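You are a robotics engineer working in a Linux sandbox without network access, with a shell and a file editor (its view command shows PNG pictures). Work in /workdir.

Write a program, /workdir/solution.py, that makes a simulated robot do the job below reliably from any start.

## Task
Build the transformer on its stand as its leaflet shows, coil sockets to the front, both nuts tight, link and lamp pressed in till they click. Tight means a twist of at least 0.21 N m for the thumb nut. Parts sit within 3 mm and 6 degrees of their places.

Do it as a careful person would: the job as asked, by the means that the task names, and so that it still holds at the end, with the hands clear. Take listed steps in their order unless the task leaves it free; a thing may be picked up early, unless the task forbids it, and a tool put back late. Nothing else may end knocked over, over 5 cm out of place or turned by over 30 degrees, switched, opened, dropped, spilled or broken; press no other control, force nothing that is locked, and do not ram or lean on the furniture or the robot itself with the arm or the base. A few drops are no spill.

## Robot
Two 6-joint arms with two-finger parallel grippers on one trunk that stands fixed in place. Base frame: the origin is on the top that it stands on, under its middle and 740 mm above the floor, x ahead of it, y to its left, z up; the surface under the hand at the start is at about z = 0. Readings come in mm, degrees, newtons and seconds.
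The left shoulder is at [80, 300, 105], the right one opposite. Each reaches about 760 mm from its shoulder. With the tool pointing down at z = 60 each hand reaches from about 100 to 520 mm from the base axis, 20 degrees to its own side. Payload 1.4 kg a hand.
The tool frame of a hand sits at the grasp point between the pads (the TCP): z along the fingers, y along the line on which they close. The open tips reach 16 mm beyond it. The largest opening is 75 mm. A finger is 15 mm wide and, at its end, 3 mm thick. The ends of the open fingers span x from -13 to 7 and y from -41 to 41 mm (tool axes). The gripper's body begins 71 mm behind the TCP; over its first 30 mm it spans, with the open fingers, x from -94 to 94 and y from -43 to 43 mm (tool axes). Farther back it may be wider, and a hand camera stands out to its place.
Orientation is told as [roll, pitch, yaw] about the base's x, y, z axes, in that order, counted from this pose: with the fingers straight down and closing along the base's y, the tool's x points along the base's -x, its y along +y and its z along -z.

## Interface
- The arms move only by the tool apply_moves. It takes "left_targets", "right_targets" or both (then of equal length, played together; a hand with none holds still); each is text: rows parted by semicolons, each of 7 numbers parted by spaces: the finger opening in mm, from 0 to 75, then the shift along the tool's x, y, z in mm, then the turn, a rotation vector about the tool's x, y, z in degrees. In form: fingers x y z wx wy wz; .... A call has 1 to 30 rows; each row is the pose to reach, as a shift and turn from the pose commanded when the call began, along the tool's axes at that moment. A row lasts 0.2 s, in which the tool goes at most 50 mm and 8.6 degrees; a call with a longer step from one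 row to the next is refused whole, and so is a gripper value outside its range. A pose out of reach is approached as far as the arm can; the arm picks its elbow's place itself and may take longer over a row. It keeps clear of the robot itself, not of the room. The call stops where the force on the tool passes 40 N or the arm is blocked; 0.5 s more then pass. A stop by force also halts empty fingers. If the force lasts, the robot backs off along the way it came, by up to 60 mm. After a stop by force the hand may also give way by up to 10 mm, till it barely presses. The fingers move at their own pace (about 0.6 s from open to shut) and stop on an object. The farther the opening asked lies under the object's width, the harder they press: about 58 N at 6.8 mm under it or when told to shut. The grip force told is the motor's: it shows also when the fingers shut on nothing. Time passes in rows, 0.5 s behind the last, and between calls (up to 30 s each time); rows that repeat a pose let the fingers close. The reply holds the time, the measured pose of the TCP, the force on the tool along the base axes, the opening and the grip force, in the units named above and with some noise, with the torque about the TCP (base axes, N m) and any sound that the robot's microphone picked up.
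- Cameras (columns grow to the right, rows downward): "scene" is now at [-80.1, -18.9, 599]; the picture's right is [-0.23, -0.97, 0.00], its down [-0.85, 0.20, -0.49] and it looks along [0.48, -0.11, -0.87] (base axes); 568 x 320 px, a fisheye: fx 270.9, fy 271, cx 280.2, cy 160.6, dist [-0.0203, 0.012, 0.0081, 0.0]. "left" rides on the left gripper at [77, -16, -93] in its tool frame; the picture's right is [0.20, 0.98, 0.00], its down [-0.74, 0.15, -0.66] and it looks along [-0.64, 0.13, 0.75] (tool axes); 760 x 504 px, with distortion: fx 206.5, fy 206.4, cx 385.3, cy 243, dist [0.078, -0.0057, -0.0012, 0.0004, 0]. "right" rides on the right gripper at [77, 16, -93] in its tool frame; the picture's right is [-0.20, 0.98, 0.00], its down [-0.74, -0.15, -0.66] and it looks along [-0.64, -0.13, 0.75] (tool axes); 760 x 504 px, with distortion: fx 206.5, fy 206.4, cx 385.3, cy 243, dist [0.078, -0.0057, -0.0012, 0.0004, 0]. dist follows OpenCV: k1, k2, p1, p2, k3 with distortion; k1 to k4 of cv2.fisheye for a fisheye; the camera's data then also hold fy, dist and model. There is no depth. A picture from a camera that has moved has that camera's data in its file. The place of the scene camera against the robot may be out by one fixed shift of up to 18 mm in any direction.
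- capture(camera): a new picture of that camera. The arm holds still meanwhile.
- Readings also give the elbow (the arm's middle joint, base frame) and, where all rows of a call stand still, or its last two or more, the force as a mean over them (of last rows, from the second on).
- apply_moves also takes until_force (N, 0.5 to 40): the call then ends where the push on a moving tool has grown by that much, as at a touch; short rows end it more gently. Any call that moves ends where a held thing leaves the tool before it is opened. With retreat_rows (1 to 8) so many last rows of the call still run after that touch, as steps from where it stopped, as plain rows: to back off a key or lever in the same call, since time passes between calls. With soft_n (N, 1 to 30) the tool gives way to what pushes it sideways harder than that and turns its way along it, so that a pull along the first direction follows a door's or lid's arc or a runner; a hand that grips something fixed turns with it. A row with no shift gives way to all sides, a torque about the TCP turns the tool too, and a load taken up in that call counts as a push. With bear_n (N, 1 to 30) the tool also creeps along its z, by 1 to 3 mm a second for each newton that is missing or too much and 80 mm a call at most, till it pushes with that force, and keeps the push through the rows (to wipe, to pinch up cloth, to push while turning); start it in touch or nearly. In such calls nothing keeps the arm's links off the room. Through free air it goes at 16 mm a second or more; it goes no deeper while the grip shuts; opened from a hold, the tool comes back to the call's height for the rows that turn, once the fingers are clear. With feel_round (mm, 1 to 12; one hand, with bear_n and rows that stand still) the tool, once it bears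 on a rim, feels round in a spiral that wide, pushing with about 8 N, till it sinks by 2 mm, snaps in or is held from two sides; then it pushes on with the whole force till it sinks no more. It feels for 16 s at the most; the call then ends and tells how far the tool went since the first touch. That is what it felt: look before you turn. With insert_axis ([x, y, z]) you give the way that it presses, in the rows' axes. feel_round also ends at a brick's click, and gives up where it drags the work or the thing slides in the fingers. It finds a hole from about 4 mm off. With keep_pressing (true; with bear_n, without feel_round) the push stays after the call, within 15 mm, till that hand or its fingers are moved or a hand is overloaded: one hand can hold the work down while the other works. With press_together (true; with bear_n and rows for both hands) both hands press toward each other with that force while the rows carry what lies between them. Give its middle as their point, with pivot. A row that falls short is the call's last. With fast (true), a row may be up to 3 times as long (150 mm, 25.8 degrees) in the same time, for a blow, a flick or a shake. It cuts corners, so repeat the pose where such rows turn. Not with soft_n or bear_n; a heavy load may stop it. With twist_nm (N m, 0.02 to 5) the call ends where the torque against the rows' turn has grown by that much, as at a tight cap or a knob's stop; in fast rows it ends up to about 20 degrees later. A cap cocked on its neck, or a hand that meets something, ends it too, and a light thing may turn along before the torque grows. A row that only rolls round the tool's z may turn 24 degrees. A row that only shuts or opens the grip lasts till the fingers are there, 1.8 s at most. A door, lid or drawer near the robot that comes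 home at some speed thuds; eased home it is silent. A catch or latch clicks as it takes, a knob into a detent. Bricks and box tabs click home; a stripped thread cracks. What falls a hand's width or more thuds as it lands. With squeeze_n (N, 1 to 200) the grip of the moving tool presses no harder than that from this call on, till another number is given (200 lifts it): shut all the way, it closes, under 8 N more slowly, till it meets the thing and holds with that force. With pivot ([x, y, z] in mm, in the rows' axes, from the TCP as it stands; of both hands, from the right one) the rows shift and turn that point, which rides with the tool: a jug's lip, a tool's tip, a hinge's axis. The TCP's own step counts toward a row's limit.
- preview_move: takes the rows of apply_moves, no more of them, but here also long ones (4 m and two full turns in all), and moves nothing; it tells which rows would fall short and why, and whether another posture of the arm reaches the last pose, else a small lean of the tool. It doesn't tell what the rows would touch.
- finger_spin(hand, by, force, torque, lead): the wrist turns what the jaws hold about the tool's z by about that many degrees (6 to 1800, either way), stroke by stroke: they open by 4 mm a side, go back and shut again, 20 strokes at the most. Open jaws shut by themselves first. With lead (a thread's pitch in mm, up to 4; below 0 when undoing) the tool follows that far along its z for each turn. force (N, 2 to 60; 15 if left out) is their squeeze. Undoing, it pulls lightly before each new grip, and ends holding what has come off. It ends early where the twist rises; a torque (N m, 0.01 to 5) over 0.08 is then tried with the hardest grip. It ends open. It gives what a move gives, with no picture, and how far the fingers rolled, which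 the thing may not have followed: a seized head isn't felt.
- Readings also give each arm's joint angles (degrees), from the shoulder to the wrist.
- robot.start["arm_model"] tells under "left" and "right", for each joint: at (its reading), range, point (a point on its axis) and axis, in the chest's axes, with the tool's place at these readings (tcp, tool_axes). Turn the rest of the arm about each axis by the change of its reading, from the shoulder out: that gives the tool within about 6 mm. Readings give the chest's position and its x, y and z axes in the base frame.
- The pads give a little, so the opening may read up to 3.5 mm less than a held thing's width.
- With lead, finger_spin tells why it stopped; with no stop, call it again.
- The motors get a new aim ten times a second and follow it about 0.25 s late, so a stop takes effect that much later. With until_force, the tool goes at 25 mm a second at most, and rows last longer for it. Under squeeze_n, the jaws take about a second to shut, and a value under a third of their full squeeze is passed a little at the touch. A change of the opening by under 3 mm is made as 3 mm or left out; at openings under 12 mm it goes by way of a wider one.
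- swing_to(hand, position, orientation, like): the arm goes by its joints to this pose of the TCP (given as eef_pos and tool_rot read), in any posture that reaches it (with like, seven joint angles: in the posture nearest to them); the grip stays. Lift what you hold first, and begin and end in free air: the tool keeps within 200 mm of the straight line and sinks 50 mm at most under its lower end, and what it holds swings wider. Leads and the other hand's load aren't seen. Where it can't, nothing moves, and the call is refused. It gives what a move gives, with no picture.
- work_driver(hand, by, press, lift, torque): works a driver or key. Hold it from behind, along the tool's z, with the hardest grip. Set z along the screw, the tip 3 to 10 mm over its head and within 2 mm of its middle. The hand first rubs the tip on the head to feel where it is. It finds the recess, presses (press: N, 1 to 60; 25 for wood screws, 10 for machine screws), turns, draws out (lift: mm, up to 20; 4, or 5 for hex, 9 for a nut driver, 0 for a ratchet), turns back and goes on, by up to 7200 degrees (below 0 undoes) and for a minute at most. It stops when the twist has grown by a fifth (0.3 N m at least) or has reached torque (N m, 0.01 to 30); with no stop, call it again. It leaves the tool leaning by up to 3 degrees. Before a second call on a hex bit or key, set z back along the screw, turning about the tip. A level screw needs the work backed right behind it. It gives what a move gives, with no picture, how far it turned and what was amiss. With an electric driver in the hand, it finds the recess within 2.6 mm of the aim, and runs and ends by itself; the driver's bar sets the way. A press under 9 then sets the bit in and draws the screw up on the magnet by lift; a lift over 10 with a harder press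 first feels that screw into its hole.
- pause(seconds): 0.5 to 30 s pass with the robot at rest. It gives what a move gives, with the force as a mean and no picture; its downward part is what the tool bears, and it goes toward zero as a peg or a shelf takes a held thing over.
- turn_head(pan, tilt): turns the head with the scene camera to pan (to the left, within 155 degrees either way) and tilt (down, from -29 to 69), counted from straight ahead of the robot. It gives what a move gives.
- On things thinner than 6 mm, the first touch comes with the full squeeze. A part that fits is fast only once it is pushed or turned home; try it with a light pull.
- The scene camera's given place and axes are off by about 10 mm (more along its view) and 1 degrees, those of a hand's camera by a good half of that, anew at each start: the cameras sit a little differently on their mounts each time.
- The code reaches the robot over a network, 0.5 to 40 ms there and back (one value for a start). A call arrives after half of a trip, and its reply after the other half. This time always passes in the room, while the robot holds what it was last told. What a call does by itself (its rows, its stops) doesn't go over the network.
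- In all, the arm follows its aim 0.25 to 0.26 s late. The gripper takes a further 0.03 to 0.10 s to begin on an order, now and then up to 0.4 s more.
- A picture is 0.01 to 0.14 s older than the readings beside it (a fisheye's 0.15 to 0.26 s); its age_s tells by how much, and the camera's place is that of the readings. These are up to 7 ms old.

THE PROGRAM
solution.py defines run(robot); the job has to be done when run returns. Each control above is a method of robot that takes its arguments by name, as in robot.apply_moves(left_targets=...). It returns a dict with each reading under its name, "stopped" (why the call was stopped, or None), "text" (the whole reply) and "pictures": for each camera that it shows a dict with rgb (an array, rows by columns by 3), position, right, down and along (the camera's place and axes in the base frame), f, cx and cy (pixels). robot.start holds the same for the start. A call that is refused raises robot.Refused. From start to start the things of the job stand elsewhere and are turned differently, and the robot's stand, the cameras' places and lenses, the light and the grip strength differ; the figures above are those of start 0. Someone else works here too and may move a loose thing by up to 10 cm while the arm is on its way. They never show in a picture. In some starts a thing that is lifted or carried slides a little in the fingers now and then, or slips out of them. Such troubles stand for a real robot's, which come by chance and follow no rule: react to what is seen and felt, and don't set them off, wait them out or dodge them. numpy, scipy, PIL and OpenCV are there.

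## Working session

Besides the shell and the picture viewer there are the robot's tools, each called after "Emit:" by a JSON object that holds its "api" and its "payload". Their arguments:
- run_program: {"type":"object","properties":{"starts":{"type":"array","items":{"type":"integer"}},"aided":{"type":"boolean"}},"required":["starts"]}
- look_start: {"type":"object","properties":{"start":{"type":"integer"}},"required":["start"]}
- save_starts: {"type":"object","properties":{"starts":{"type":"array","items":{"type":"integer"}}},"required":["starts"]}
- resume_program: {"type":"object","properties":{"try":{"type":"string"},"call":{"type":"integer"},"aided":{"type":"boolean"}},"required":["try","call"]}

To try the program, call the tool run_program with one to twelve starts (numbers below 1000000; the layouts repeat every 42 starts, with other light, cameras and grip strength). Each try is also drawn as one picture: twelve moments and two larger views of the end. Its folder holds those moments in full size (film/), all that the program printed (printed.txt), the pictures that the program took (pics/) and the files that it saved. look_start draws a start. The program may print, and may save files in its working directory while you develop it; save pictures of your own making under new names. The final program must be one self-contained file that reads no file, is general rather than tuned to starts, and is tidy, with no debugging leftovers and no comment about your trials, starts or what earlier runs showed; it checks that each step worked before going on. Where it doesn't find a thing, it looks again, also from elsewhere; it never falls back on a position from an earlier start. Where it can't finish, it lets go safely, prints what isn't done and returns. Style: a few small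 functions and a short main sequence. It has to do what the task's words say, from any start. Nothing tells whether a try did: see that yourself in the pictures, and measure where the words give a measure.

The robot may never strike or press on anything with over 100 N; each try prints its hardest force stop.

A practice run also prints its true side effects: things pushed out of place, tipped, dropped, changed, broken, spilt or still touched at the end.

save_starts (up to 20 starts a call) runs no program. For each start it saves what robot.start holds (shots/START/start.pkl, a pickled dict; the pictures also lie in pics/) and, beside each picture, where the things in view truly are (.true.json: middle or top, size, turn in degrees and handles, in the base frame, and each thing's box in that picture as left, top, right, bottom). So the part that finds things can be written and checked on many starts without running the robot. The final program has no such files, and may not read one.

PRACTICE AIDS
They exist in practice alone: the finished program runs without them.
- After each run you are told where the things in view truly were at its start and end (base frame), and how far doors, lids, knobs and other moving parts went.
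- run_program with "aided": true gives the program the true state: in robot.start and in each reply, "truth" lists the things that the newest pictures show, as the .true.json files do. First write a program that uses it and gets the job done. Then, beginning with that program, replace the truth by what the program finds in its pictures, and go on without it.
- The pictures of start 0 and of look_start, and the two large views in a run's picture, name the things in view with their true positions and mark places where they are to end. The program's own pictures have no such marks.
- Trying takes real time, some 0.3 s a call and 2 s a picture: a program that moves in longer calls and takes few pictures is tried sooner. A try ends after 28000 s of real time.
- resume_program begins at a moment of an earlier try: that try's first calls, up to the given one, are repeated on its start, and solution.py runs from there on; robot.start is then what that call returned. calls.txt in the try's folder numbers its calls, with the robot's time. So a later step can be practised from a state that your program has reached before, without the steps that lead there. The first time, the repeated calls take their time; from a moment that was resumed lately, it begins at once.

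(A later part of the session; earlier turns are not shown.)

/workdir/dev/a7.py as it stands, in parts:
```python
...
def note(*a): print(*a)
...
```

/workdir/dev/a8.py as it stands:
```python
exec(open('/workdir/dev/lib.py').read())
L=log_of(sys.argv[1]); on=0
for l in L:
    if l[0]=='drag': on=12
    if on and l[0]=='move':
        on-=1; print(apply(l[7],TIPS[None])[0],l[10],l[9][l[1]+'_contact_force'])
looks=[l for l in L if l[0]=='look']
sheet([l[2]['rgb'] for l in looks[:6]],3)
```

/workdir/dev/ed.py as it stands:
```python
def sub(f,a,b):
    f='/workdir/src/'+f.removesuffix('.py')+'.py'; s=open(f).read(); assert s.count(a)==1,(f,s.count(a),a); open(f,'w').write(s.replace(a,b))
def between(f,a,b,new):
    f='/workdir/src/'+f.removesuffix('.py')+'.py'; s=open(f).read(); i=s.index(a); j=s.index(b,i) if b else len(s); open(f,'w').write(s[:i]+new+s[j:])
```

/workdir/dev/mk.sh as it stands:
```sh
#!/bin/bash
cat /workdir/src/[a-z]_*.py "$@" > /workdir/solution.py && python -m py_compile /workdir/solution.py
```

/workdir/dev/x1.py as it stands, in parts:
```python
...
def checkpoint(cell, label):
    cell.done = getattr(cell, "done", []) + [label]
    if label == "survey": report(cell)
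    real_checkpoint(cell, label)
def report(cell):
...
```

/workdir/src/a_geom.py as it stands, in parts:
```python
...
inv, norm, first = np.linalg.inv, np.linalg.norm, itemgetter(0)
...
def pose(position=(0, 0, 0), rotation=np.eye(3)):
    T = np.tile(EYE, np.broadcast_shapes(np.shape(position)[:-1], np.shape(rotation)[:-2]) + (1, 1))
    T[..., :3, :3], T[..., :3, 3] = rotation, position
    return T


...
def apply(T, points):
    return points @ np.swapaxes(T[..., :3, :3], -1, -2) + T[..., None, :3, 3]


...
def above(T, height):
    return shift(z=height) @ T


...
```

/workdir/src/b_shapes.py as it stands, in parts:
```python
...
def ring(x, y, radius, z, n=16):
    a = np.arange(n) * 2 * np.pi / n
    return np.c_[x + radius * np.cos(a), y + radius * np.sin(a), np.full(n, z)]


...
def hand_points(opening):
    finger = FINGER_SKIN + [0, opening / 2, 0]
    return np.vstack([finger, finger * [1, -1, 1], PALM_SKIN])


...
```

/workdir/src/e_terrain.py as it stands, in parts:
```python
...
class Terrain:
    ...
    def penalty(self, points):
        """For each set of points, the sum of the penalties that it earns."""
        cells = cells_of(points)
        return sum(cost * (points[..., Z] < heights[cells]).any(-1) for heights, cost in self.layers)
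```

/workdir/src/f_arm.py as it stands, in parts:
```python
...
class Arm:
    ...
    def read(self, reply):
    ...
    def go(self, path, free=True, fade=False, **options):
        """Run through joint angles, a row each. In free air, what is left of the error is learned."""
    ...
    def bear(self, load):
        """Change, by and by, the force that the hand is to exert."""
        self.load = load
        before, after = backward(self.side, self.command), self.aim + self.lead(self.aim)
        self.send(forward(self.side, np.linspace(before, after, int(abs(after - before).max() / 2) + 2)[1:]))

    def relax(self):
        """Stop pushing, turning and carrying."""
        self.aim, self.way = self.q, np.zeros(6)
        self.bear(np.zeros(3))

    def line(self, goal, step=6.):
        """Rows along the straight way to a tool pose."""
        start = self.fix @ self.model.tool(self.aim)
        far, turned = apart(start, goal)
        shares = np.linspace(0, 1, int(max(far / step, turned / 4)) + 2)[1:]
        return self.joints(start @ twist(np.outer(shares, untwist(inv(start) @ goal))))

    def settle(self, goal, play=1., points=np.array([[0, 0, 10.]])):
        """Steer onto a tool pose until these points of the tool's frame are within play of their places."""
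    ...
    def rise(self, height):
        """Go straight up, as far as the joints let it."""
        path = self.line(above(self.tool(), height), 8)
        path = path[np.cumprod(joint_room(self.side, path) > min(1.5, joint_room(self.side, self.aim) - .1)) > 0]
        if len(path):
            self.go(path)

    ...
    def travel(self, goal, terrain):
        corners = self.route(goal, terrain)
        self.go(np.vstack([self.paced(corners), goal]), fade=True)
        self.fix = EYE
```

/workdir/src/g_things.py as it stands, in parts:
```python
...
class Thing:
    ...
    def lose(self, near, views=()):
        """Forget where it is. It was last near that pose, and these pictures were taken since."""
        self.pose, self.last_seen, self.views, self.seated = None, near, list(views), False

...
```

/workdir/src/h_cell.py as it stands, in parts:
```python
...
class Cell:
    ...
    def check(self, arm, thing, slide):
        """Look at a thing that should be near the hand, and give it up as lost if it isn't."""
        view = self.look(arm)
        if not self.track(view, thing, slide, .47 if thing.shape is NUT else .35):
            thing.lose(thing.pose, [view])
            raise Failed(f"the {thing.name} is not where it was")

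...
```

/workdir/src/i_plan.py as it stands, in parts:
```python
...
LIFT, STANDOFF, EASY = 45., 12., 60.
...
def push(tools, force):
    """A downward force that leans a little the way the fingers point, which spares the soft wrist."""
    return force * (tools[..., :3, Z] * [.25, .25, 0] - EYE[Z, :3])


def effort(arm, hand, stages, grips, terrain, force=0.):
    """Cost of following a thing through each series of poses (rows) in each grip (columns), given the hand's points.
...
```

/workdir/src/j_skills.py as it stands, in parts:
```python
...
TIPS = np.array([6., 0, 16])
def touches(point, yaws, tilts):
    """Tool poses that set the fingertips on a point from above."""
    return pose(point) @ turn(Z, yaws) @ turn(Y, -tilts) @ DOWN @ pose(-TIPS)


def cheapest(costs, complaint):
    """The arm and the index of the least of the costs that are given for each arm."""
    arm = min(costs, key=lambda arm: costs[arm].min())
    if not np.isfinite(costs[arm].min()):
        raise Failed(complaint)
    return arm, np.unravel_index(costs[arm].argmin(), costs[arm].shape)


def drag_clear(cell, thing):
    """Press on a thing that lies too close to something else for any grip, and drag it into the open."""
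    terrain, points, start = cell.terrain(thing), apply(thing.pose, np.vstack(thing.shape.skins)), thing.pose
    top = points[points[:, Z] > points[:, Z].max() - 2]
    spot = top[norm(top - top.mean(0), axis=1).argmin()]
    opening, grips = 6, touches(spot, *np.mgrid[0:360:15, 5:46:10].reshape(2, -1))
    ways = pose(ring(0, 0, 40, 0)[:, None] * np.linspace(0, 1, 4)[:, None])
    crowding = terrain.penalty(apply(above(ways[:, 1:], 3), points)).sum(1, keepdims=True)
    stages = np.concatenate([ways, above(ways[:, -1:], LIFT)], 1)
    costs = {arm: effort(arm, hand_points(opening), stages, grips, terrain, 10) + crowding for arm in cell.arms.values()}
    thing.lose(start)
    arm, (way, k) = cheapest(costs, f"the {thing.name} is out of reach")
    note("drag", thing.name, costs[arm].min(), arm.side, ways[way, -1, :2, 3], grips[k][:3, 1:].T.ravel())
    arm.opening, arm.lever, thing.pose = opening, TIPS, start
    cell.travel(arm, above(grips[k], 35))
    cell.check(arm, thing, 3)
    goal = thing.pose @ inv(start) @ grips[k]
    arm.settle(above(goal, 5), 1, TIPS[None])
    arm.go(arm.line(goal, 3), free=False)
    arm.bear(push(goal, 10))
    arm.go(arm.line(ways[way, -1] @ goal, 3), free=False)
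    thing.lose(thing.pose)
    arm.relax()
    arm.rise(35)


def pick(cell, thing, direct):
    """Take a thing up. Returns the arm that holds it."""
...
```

View /workdir/pics/s.png

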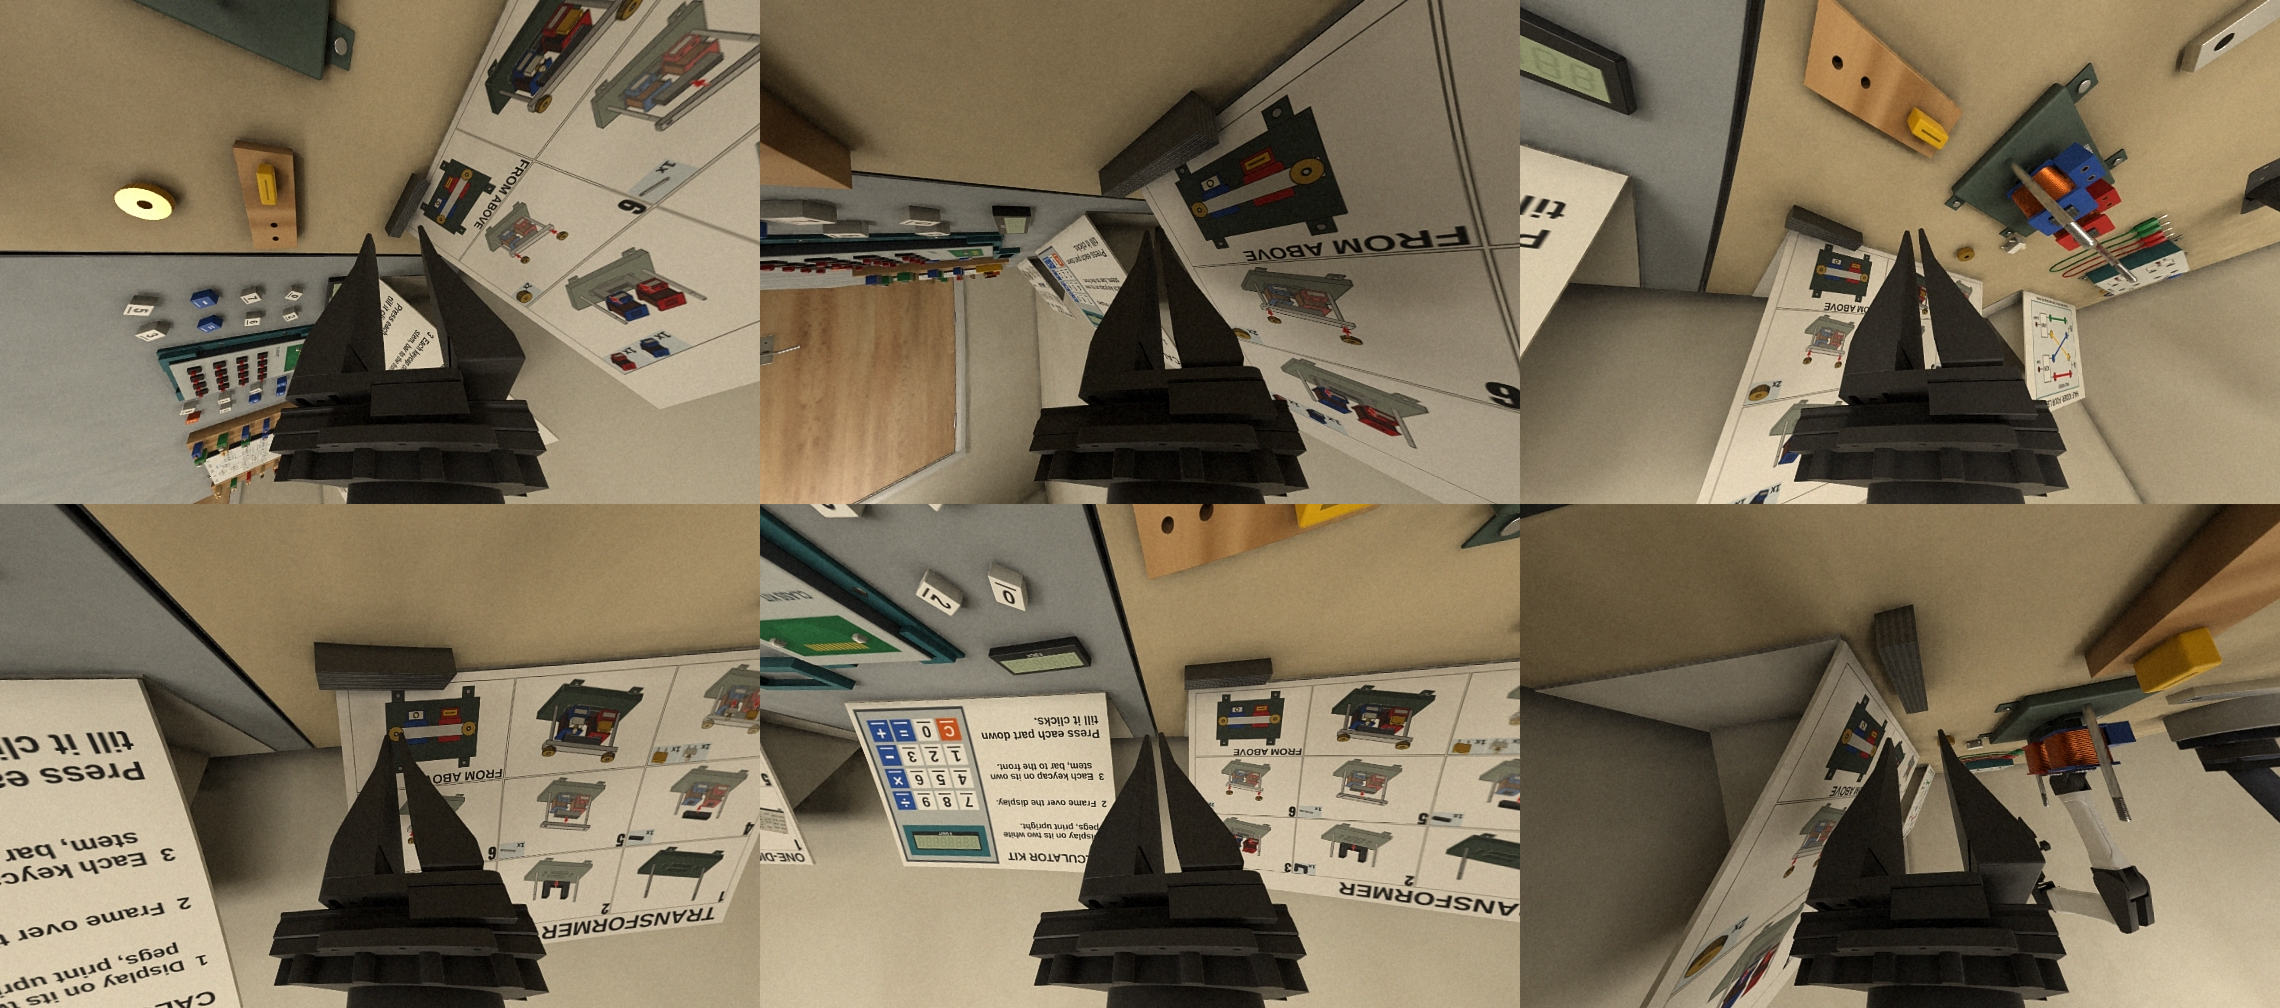

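```bash
cd /workdir && cat > /tmp/e.py <<'E'
exec(open('/workdir/dev/ed.py').read())
f='j_skills'
sub(f,'stages, grips, terrain, 10) + crowding','stages, grips, terrain, 20) + crowding')
sub(f,'arm.bear(push(goal, 10))','arm.bear(push(goal, 20))')
E
python /tmp/e.py; sed -i 's|^    real_checkpoint(cell, label)$|    real_checkpoint(cell, label)\n    if os.path.exists("/workdir/dev/stop.txt") and label == open("/workdir/dev/stop.txt").read().strip(): raise KeyError(label)|' dev/x1.py; echo yoke > dev/stop.txt; dev/mk.sh dev/x1.py
```

```text
(no output)
```

Emit:
{"api": "resume_program", "payload": {"try": "031_start53", "call": 185, "aided": true}}

```text
start 53: the program ran to its end; ended at 457 s after 47 calls; force stops 0; side effects: none; picture: runs/033_start53/film.png
truly, at the start (base frame, mm): iron core middle [350.0, 127.0, 35.0], turned 65.0 degrees; red coil middle [165.0, -262.0, 23.0], turned -44.0 degrees; blue coil middle [140.0, 5.0, 23.0], turned -102.0 degrees; iron yoke middle [412.0, -294.0, 10.0], turned -136.0 degrees; clamp bar middle [63.0, -110.0, 6.0], turned -12.0 degrees; thumb nut middle [430.0, -83.0, 8.0], turned -17.0 degrees; thumb nut middle [220.0, -346.0, 8.0], turned 10.0 degrees; yellow bridging link middle [308.0, -302.0, 24.0], turned -85.0 degrees; white lamp block middle [371.0, -9.0, 8.0], turned -166.0 degrees; red patch lead middle [318.0, 295.0, 3.0]; small beech holder middle [311.0, -333.0, 10.0], turned -85.0 degrees; green patch lead middle [318.0, 217.0, 3.0]; red banana plug middle [211.0, 315.0, 6.0], turned -90.0 degrees; red banana plug middle [211.0, 275.0, 6.0], turned -90.0 degrees; green banana plug middle [211.0, 237.0, 6.0], turned -90.0 degrees; zero keycap middle [341.0, -491.0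, 7.0], turned -120.0 degrees
truly, at the end (base frame, mm): iron core middle [285.0, -120.0, 51.0], turned 90.0 degrees; red coil middle [274.0, -85.0, 59.0], turned -91.0 degrees; blue coil middle [274.0, -156.0, 59.0], turned -89.0 degrees; iron yoke middle [285.0, -121.0, 96.0], turned -90.0 degrees; clamp bar middle [63.0, -110.0, 6.0], turned -12.0 degrees; thumb nut middle [430.0, -83.0, 8.0], turned -17.0 degrees; thumb nut middle [220.0, -346.0, 8.0], turned 10.0 degrees; yellow bridging link middle [308.0, -302.0, 24.0], turned -85.0 degrees; white lamp block middle [371.0, -9.0, 8.0], turned -166.0 degrees; small beech holder middle [311.0, -333.0, 10.0], turned -85.0 degrees; transformer leaflet middle [586.0, -146.0, 133.0], turned -91.0 degrees; red banana plug middle [211.0, 315.0, 6.0], turned -90.0 degrees; red banana plug middle [211.0, 275.0, 6.0], turned -90.0 degrees; green banana plug middle [211.0, 197.0, 6.0], turned -90.0 degrees; red patch lead middle [318.0, 295.0, 3.0]; green patch lead middle [318.0, 217.0, 3.0]
Mishap: the yoke had no room for a grip.
Mishap: the yoke had no room for a grip.
h.exists("/workdir/dev/stop.txt") and label == open("/workdir/dev/stop.txt").read().strip(): raise KeyError(label)
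                                                                                                          ^^^^^^^^^^^^^^^^^^^^^
KeyError: 'yoke'

yoke[ 0.1 -0.2 0.1] [0]
cpu 35 rss 346
```

```bash
cd /workdir && export OMP_NUM_THREADS=1 OPENBLAS_NUM_THREADS=1; head -28 runs/033_start53/notes.txt | cut -c1-200; python dev/a8.py 033_start53
```

```text
find yoke 0 None []
look 0 right 0.85 67 fix [-0.07  0.19 -0.1 ]
find yoke 0.66 [ 459.05 -304.8    -0.09] []
plan yoke inf right 0 [-1.    0.    0.    0.    0.71 -0.71 -0.   -7.42 17.42] 0.0 True
drag yoke 6.982919575820886 right [-40.   0.] [   0.71    0.71    0.      0.5    -0.5    -0.71  452.25 -298.65   35.47]
look 1 right 0.00 0 fix [0. 0. 0.]
track yoke 0.76 109 0.93 [ 0.47 -0.5  -0.33 -0.08 -0.1  -0.24]
settle 1 [ 0.25 -0.31 -0.99]
mishap the yoke had no room for a grip 
ck mishap199 199
find yoke 0 None []
look 2 right 0.74 566 fix [ 0.07 -0.18 -0.27]
find yoke 0.76 [ 459.48 -305.31   -0.31] []
plan yoke inf right 0 [-1.    0.    0.    0.    0.71 -0.71 -0.   -7.42 17.42] 0.0 True
drag yoke 13.85409046686147 right [-40.   0.] [  -0.26    0.97    0.      0.55    0.15   -0.82  457.2  -307.52   36.24]
look 3 right 0.00 0 fix [0. 0. 0.]
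track yoke 0.78 108 0.99 [ 0.07  0.11  0.26 -0.04  0.01  0.15]
settle 0 [0.02 0.13 0.68]
mishap the yoke had no room for a grip 
ck mishap210 210
find yoke 0 None []
look 4 right 0.69 15 fix [0. 0. 0.]
find yoke 0.8 [ 441.84 -304.64   -0.18] []
plan yoke 26.0 right 0 [-1.    0.   -0.    0.    0.61 -0.79 -0.   -8.83 21.5 ] 0.0 True
look 5 right 0.65 499 fix [ 0.57  0.08 -0.14]
track yoke 0.84 101 0.86 [-0.38  0.88 -0.19 -0.1  -0.23 -0.67]
settle 0 [ 0.41  0.41 -0.09]
look 6 right 0.65 466 fix [ 0.36 -0.05  0.08]
[ 456.1  -303.51   55.41] [0. 0. 0.] [0.4, -1.3, 1.3]
[ 458.38 -303.2    24.94] [0. 0. 0.] [0.2, -0.7, 1.6]
[ 457.88 -304.46   23.59] [0. 0. 0.] [3.3, 0.9, 0.6]
[ 458.51 -304.04   20.3 ] [0. 0. 0.] [-0.9, 0.6, 2.5]
[ 414.83 -305.1    -2.12] [  2.49  -2.52 -20.  ] [8.5, -1.5, 5.7]
[ 418.08 -306.     32.79] [0. 0. 0.] [-0.2, -1.1, -3.4]
[ 417.   -305.87   59.93] [0. 0. 0.] [0.4, -0.9, -2.6]
[ 331.58 -301.72  114.47] [0. 0. 0.] [-5.4, 2.5, -2.7]
[ 460.81 -306.33   54.13] [0. 0. 0.] [-1.3, -0.4, 0.9]
[ 461.25 -306.4    25.63] [0. 0. 0.] [-0.2, 1.2, 3.3]
[ 461.26 -306.99   20.4 ] [0. 0. 0.] [-0.8, -0.8, 1.8]
[ 437.34 -305.95   16.56] [  2.77   0.75 -20.  ] [7.6, -1.0, 10.1]
[ 439.82 -305.47   52.12] [0. 0. 0.] [-1.7, 0.4, -3.5]
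[ 438.95 -305.56   79.28] [0. 0. 0.] [0.6, -0.9, -1.4]
[ 350.26 -371.39  118.26] [0. 0. 0.] [1.8, 0.7, -1.4]
[ 440.25 -308.27   51.17] [0. 0. 0.] [-4.4, 1.7, -0.4]
[ 441.64 -307.13   28.71] [0. 0. 0.] [1.5, -0.8, 1.3]
[ 442.66 -308.01    7.35] [0. 0. 0.] [0.1, -1.2, 1.3]
[ 442.21 -307.21    7.45] [0. 0. 0.] [-4.9, 0.2, 0.7]
[ 441.96 -307.15    4.55] [0. 0. 0.] [0.4, -0.7, 1.5]
```

```bash
cd /workdir && cat > /tmp/e.py <<'E'
exec(open('/workdir/dev/ed.py').read())
f='j_skills'
between(f,'def drag_clear','def pick(','''def drag_clear(cell, thing):
    """Press on a thing that lies too close to something else for any grip, and drag it into the open."""
    opening, force, start, terrain = 6, 15, thing.pose, cell.terrain(thing)
    points = apply(start, np.vstack(thing.shape.skins))
    top = points[points[:, Z] > points[:, Z].max() - 2]
    yaws, tilts = np.mgrid[0:360:15, 5:36:5].reshape(2, -1)
    grips = touches(top[norm(top - top.mean(0), axis=1).argmin()], yaws, tilts)
    ways = pose(ring(0, 0, 45, 0)[:, None] * np.linspace(0, 1, 4)[:, None])
    crowding = terrain.penalty(apply(above(ways[:, 1:], 3), points)).sum(1, keepdims=True)
    hand, stages = hand_points(opening), np.concatenate([ways, above(ways[:, -1:], LIFT)], 1)
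    costs = {arm: effort(arm, hand, stages, grips, terrain, force) + crowding + (tilts / 10) ** 2
             for arm in cell.arms.values()}
    thing.lose(start)
    arm, (way, k) = cheapest(costs, f"the {thing.name} is out of reach")
    note("drag", thing.name, costs[arm].min(), arm.side, ways[way, -1, :2, 3], yaws[k], tilts[k])
    arm.opening, arm.lever, thing.pose = opening, TIPS, start
    cell.travel(arm, above(grips[k], 35))
    cell.check(arm, thing, 3)
    goal = thing.pose @ inv(start) @ grips[k]
    thing.lose(start)
    arm.settle(above(goal, 5), 1, TIPS[None])
    arm.go(arm.line(goal, 3), free=False)
    arm.bear(push(goal, force))
    arm.go(arm.line(ways[way, -1] @ goal, 3), free=False)
    arm.relax()
    arm.rise(35)


''')
E
python /tmp/e.py; dev/mk.sh dev/x1.py
```

```text
(no output)
```

Emit:
{"api": "resume_program", "payload": {"try": "031_start53", "call": 185, "aided": true}}

```text
start 53: the program ran to its end; ended at 432 s after 49 calls; force stops 0; side effects: none; picture: runs/034_start53/film.png
truly, at the start (base frame, mm): iron core middle [350.0, 127.0, 35.0], turned 65.0 degrees; red coil middle [165.0, -262.0, 23.0], turned -44.0 degrees; blue coil middle [140.0, 5.0, 23.0], turned -102.0 degrees; iron yoke middle [412.0, -294.0, 10.0], turned -136.0 degrees; clamp bar middle [63.0, -110.0, 6.0], turned -12.0 degrees; thumb nut middle [430.0, -83.0, 8.0], turned -17.0 degrees; thumb nut middle [220.0, -346.0, 8.0], turned 10.0 degrees; yellow bridging link middle [308.0, -302.0, 24.0], turned -85.0 degrees; white lamp block middle [371.0, -9.0, 8.0], turned -166.0 degrees; red patch lead middle [318.0, 295.0, 3.0]; small beech holder middle [311.0, -333.0, 10.0], turned -85.0 degrees; green patch lead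 middle [318.0, 217.0, 3.0]; red banana plug middle [211.0, 315.0, 6.0], turned -90.0 degrees; red banana plug middle [211.0, 275.0, 6.0], turned -90.0 degrees; green banana plug middle [211.0, 237.0, 6.0], turned -90.0 degrees; zero keycap middle [341.0, -491.0, 7.0], turned -120.0 degrees
truly, at the end (base frame, mm): iron core middle [285.0, -120.0, 51.0], turned 90.0 degrees; red coil middle [274.0, -85.0, 59.0], turned -91.0 degrees; blue coil middle [274.0, -156.0, 59.0], turned -90.0 degrees; iron yoke middle [285.0, -121.0, 96.0], turned -90.0 degrees; clamp bar middle [63.0, -110.0, 6.0], turned -12.0 degrees; thumb nut middle [430.0, -83.0, 8.0], turned -17.0 degrees; thumb nut middle [220.0, -346.0, 8.0], turned 10.0 degrees; yellow bridging link middle [308.0, -302.0, 24.0], turned -85.0 degrees; white lamp block middle [371.0, -9.0, 8.0], turned -166.0 degrees; small beech holder middle [311.0, -333.0, 10.0], turned -85.0 degrees; transformer leaflet middle [586.0, -146.0, 133.0], turned -91.0 degrees; red banana plug middle [211.0, 315.0, 6.0], turned -90.0 degrees; red banana plug middle [211.0, 275.0, 6.0], turned -90.0 degrees; green banana plug middle [211.0, 197.0, 6.0], turned -90.0 degrees; red patch lead middle [318.0, 295.0, 3.0]; green patch lead middle [318.0, 217.0, 3.0]
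Mishap: the yoke had no room for a grip.
h.exists("/workdir/dev/stop.txt") and label == open("/workdir/dev/stop.txt").read().strip(): raise KeyError(label)
                                                                                                          ^^^^^^^^^^^^^^^^^^^^^
KeyError: 'yoke'

yoke[ 0.2 -0.4 -0.2] [0]
cpu 20 rss 348
```

```bash
cd /workdir && export OMP_NUM_THREADS=1 OPENBLAS_NUM_THREADS=1; head -22 runs/034_start53/notes.txt | cut -c1-200; python dev/a8.py 034_start53 | head -14; rm dev/stop.txt; echo /workdir/runs/031_start52/ck_mishap747.pkl > dev/resume.txt
```

```text
find yoke 0 None []
look 0 right 0.83 67 fix [-0.15  0.1  -0.12]
find yoke 0.68 [ 459.09 -304.95   -0.13] []
plan yoke inf right 0 [-1.    0.    0.    0.    0.71 -0.71 -0.   -7.42 17.42] 0.0 True
drag yoke 22.375542296660132 right [-41.57  17.22] 0 30
look 1 right 0.00 0 fix [0. 0. 0.]
track yoke 0.8 109 0.99 [ 0.19 -0.44 -0.13 -0.07  0.01  0.23]
settle 3 [-0.34 -0.14  0.28]
mishap the yoke had no room for a grip 
ck mishap201 201
find yoke 0 None []
look 2 right 0.72 555 fix [-0.09 -0.17 -0.24]
find yoke 0.68 [ 445.46 -299.86   -0.1 ] []
plan yoke 34.0 right 0 [-1.    0.   -0.    0.    0.61 -0.79 -0.   -8.83 21.5 ] 0.0 True
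look 3 right 0.64 514 fix [ 0.34 -0.04  0.07]
track yoke 0.86 101 0.9 [ 0.    0.69 -0.04 -0.07 -0.23 -0.08]
settle 0 [-0.97  0.61 -1.02]
look 4 right 0.62 461 fix [ 0.31 -0.24  0.18]
track yoke 0.65 68 0.83 [ 0.11 -0.07  0.04  0.01 -0.04  0.04]
settle 0 [ 0.64 -0.38 -0.25]
settle 5 [-0.09  0.14  1.07]
width 19.7
[ 455.01 -303.74   55.32] [0. 0. 0.] [-1.1, -0.2, 0.8]
[ 459.2  -303.68   25.31] [0. 0. 0.] [0.9, 0.8, 1.2]
[ 456.45 -304.8    21.81] [0. 0. 0.] [1.3, 0.7, -0.6]
[ 457.34 -302.85   23.51] [0. 0. 0.] [5.0, 0.0, -1.4]
[ 457.1  -304.39   25.01] [0. 0. 0.] [5.9, 0.7, 0.7]
[ 459.01 -304.01   22.43] [0. 0. 0.] [-0.7, 0.6, 1.0]
[ 396.57 -292.2    -0.78] [  1.87   0.   -15.  ] [1.6, -1.8, 4.8]
[ 398.25 -293.02   35.36] [0. 0. 0.] [0.2, 1.0, -0.9]
[ 397.46 -292.95   63.44] [0. 0. 0.] [0.4, -0.4, -2.2]
[ 331.13 -301.29  115.42] [0. 0. 0.] [-0.7, 0.9, 1.8]
[ 445.44 -305.72   50.7 ] [0. 0. 0.] [-2.1, 0.5, -0.4]
[ 444.29 -302.38   28.01] [0. 0. 0.] [0.5, -0.3, 1.1]
```

```bash
cd /workdir; ls; wc -l src/*; cat dev/resume.txt; ls dev; cat dev/mk.sh; cat dev/x1.py
```

```text
__pycache__
dev
pics
runs
shots
solution.py
src
start0
   158 src/a_geom.py
   137 src/b_shapes.py
   165 src/c_view.py
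   241 src/d_find.py
    70 src/e_terrain.py
   293 src/f_arm.py
    97 src/g_things.py
   202 src/h_cell.py
   100 src/i_plan.py
   200 src/j_skills.py
   122 src/k_nuts.py
   137 src/m_main.py
    96 src/z_dev.py
  2018 total
/workdir/runs/031_start52/ck_mishap747.pkl
a1.py
a2.py
a3.py
a4.py
a5.py
a6.py
a7.py
a8.py
ba.py
ba24b.pkl
cal24.pkl
colours.pkl
e2.py
ed.py
exp_arm.py
fake.py
final.py
geo.py
kin.py
lib.py
m1.py
mk.sh
models.py
o1.txt
o2.txt
old
probe2.pkl
resume.txt
sheet.py
stands.pkl
u1.py
u10.py
u11.py
u12.py
u2.py
u3.py
u4.py
u5.py
u6.py
u7.py
u8.py
u9.py
unused.py
v1.py
v2.py
v3.py
v4.py
v5.py
v6.py
v7.py
v8.py
v9.py
vis.py
w1.py
w2.py
w3.py
w4.py
x1.py
x2.py
x3.py
x4.py
x5.py
x6.py
x7.py
x8.py
x9.py
x_aided.py
x_survey.py
y1.py
y2.py
y3.py
y4.py
y5.py
y6.py
y7.py
y8.py
z1.py
z10.py
z11.py
z12.py
z13.py
z14.py
z15.py
z16.py
z17.py
z18.py
z19.py
z2.py
z20.py
z21.py
z22.py
z23.py
z24.py
z25.py
z26.py
z27.py
z28.py
z29.py
z3.py
z30.py
z31.py
z32.py
z4.py
z5.py
z6.py
z7.py
z8.py
z9.py
zoom.py
#!/bin/bash
cat /workdir/src/[a-z]_*.py "$@" > /workdir/solution.py && python -m py_compile /workdir/solution.py
real_run, real_init, real_checkpoint = run, Cell.__init__, checkpoint
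def _init(self, robot): real_init(self, robot); CELL.append(self)
Cell.__init__ = _init
def checkpoint(cell, label):
    cell.done = getattr(cell, "done", []) + [label]
    if label == "survey": report(cell)
    real_checkpoint(cell, label)
    if os.path.exists("/workdir/dev/stop.txt") and label == open("/workdir/dev/stop.txt").read().strip(): raise KeyError(label)
def report(cell):
    tr = [truth_pose(x) for x in cell.robot.start.get("truth", []) + cell.robot.seen]; S = cell.stand.pose
    if not tr: return
    ys = np.array([-70, -120, -170, -270]); W = S @ inv(shift(335.5 if S[0, 3] > 305 else 285.5, ys[abs(ys - S[1, 3]).argmin()]))
    out = []
    for t in cell.things[1:]:
        d = [norm((apply(W @ p[1], t.shape.middle[None]) - apply(t.pose, t.shape.middle[None]))) for p in tr if p and p[0] in t.name.split() and t.pose is not None]
        f = [l for l in LOG if l[0] == "find" and l[1] == t.name]
        if len(f) > 2 or not d or min(d) > 4: out.append(f"{t.name.split()[0]} {f[-1][2]}x{len(f)}" + (" BAD" if not d or min(d) > 4 else ""))
    print(", ".join(out))
def body(robot, cell):
    if not cell:
        robot.seen = []; cap = robot._r.capture
        def capture(**k):
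            robot.n += 1; r = cap(**k); robot.seen += r.get("truth", []); return r
        robot.capture = capture
        return real_run(robot)
    if "mishap" in open("/workdir/dev/resume.txt").read(): recover(cell)
    if not cell.parts[0].seated:
        for thing in cell.parts[4:5] + cell.parts[7:]: persist(bring_within_reach, cell, thing)
    done = [d.split()[0] for d in cell.done]
    for thing in cell.parts:
        if thing.name == "link" and "tight" not in done and not hasattr(cell, "tight"):
            clamp(cell, cell.parts[6:4:-1]); checkpoint(cell, "tight")
        if thing.name.split()[0] in done: continue
        persist(assemble, cell, thing); checkpoint(cell, thing.name.split()[0])
    persist(withdraw, cell)
    print("DONE")
def run(robot): session(robot, body)
```

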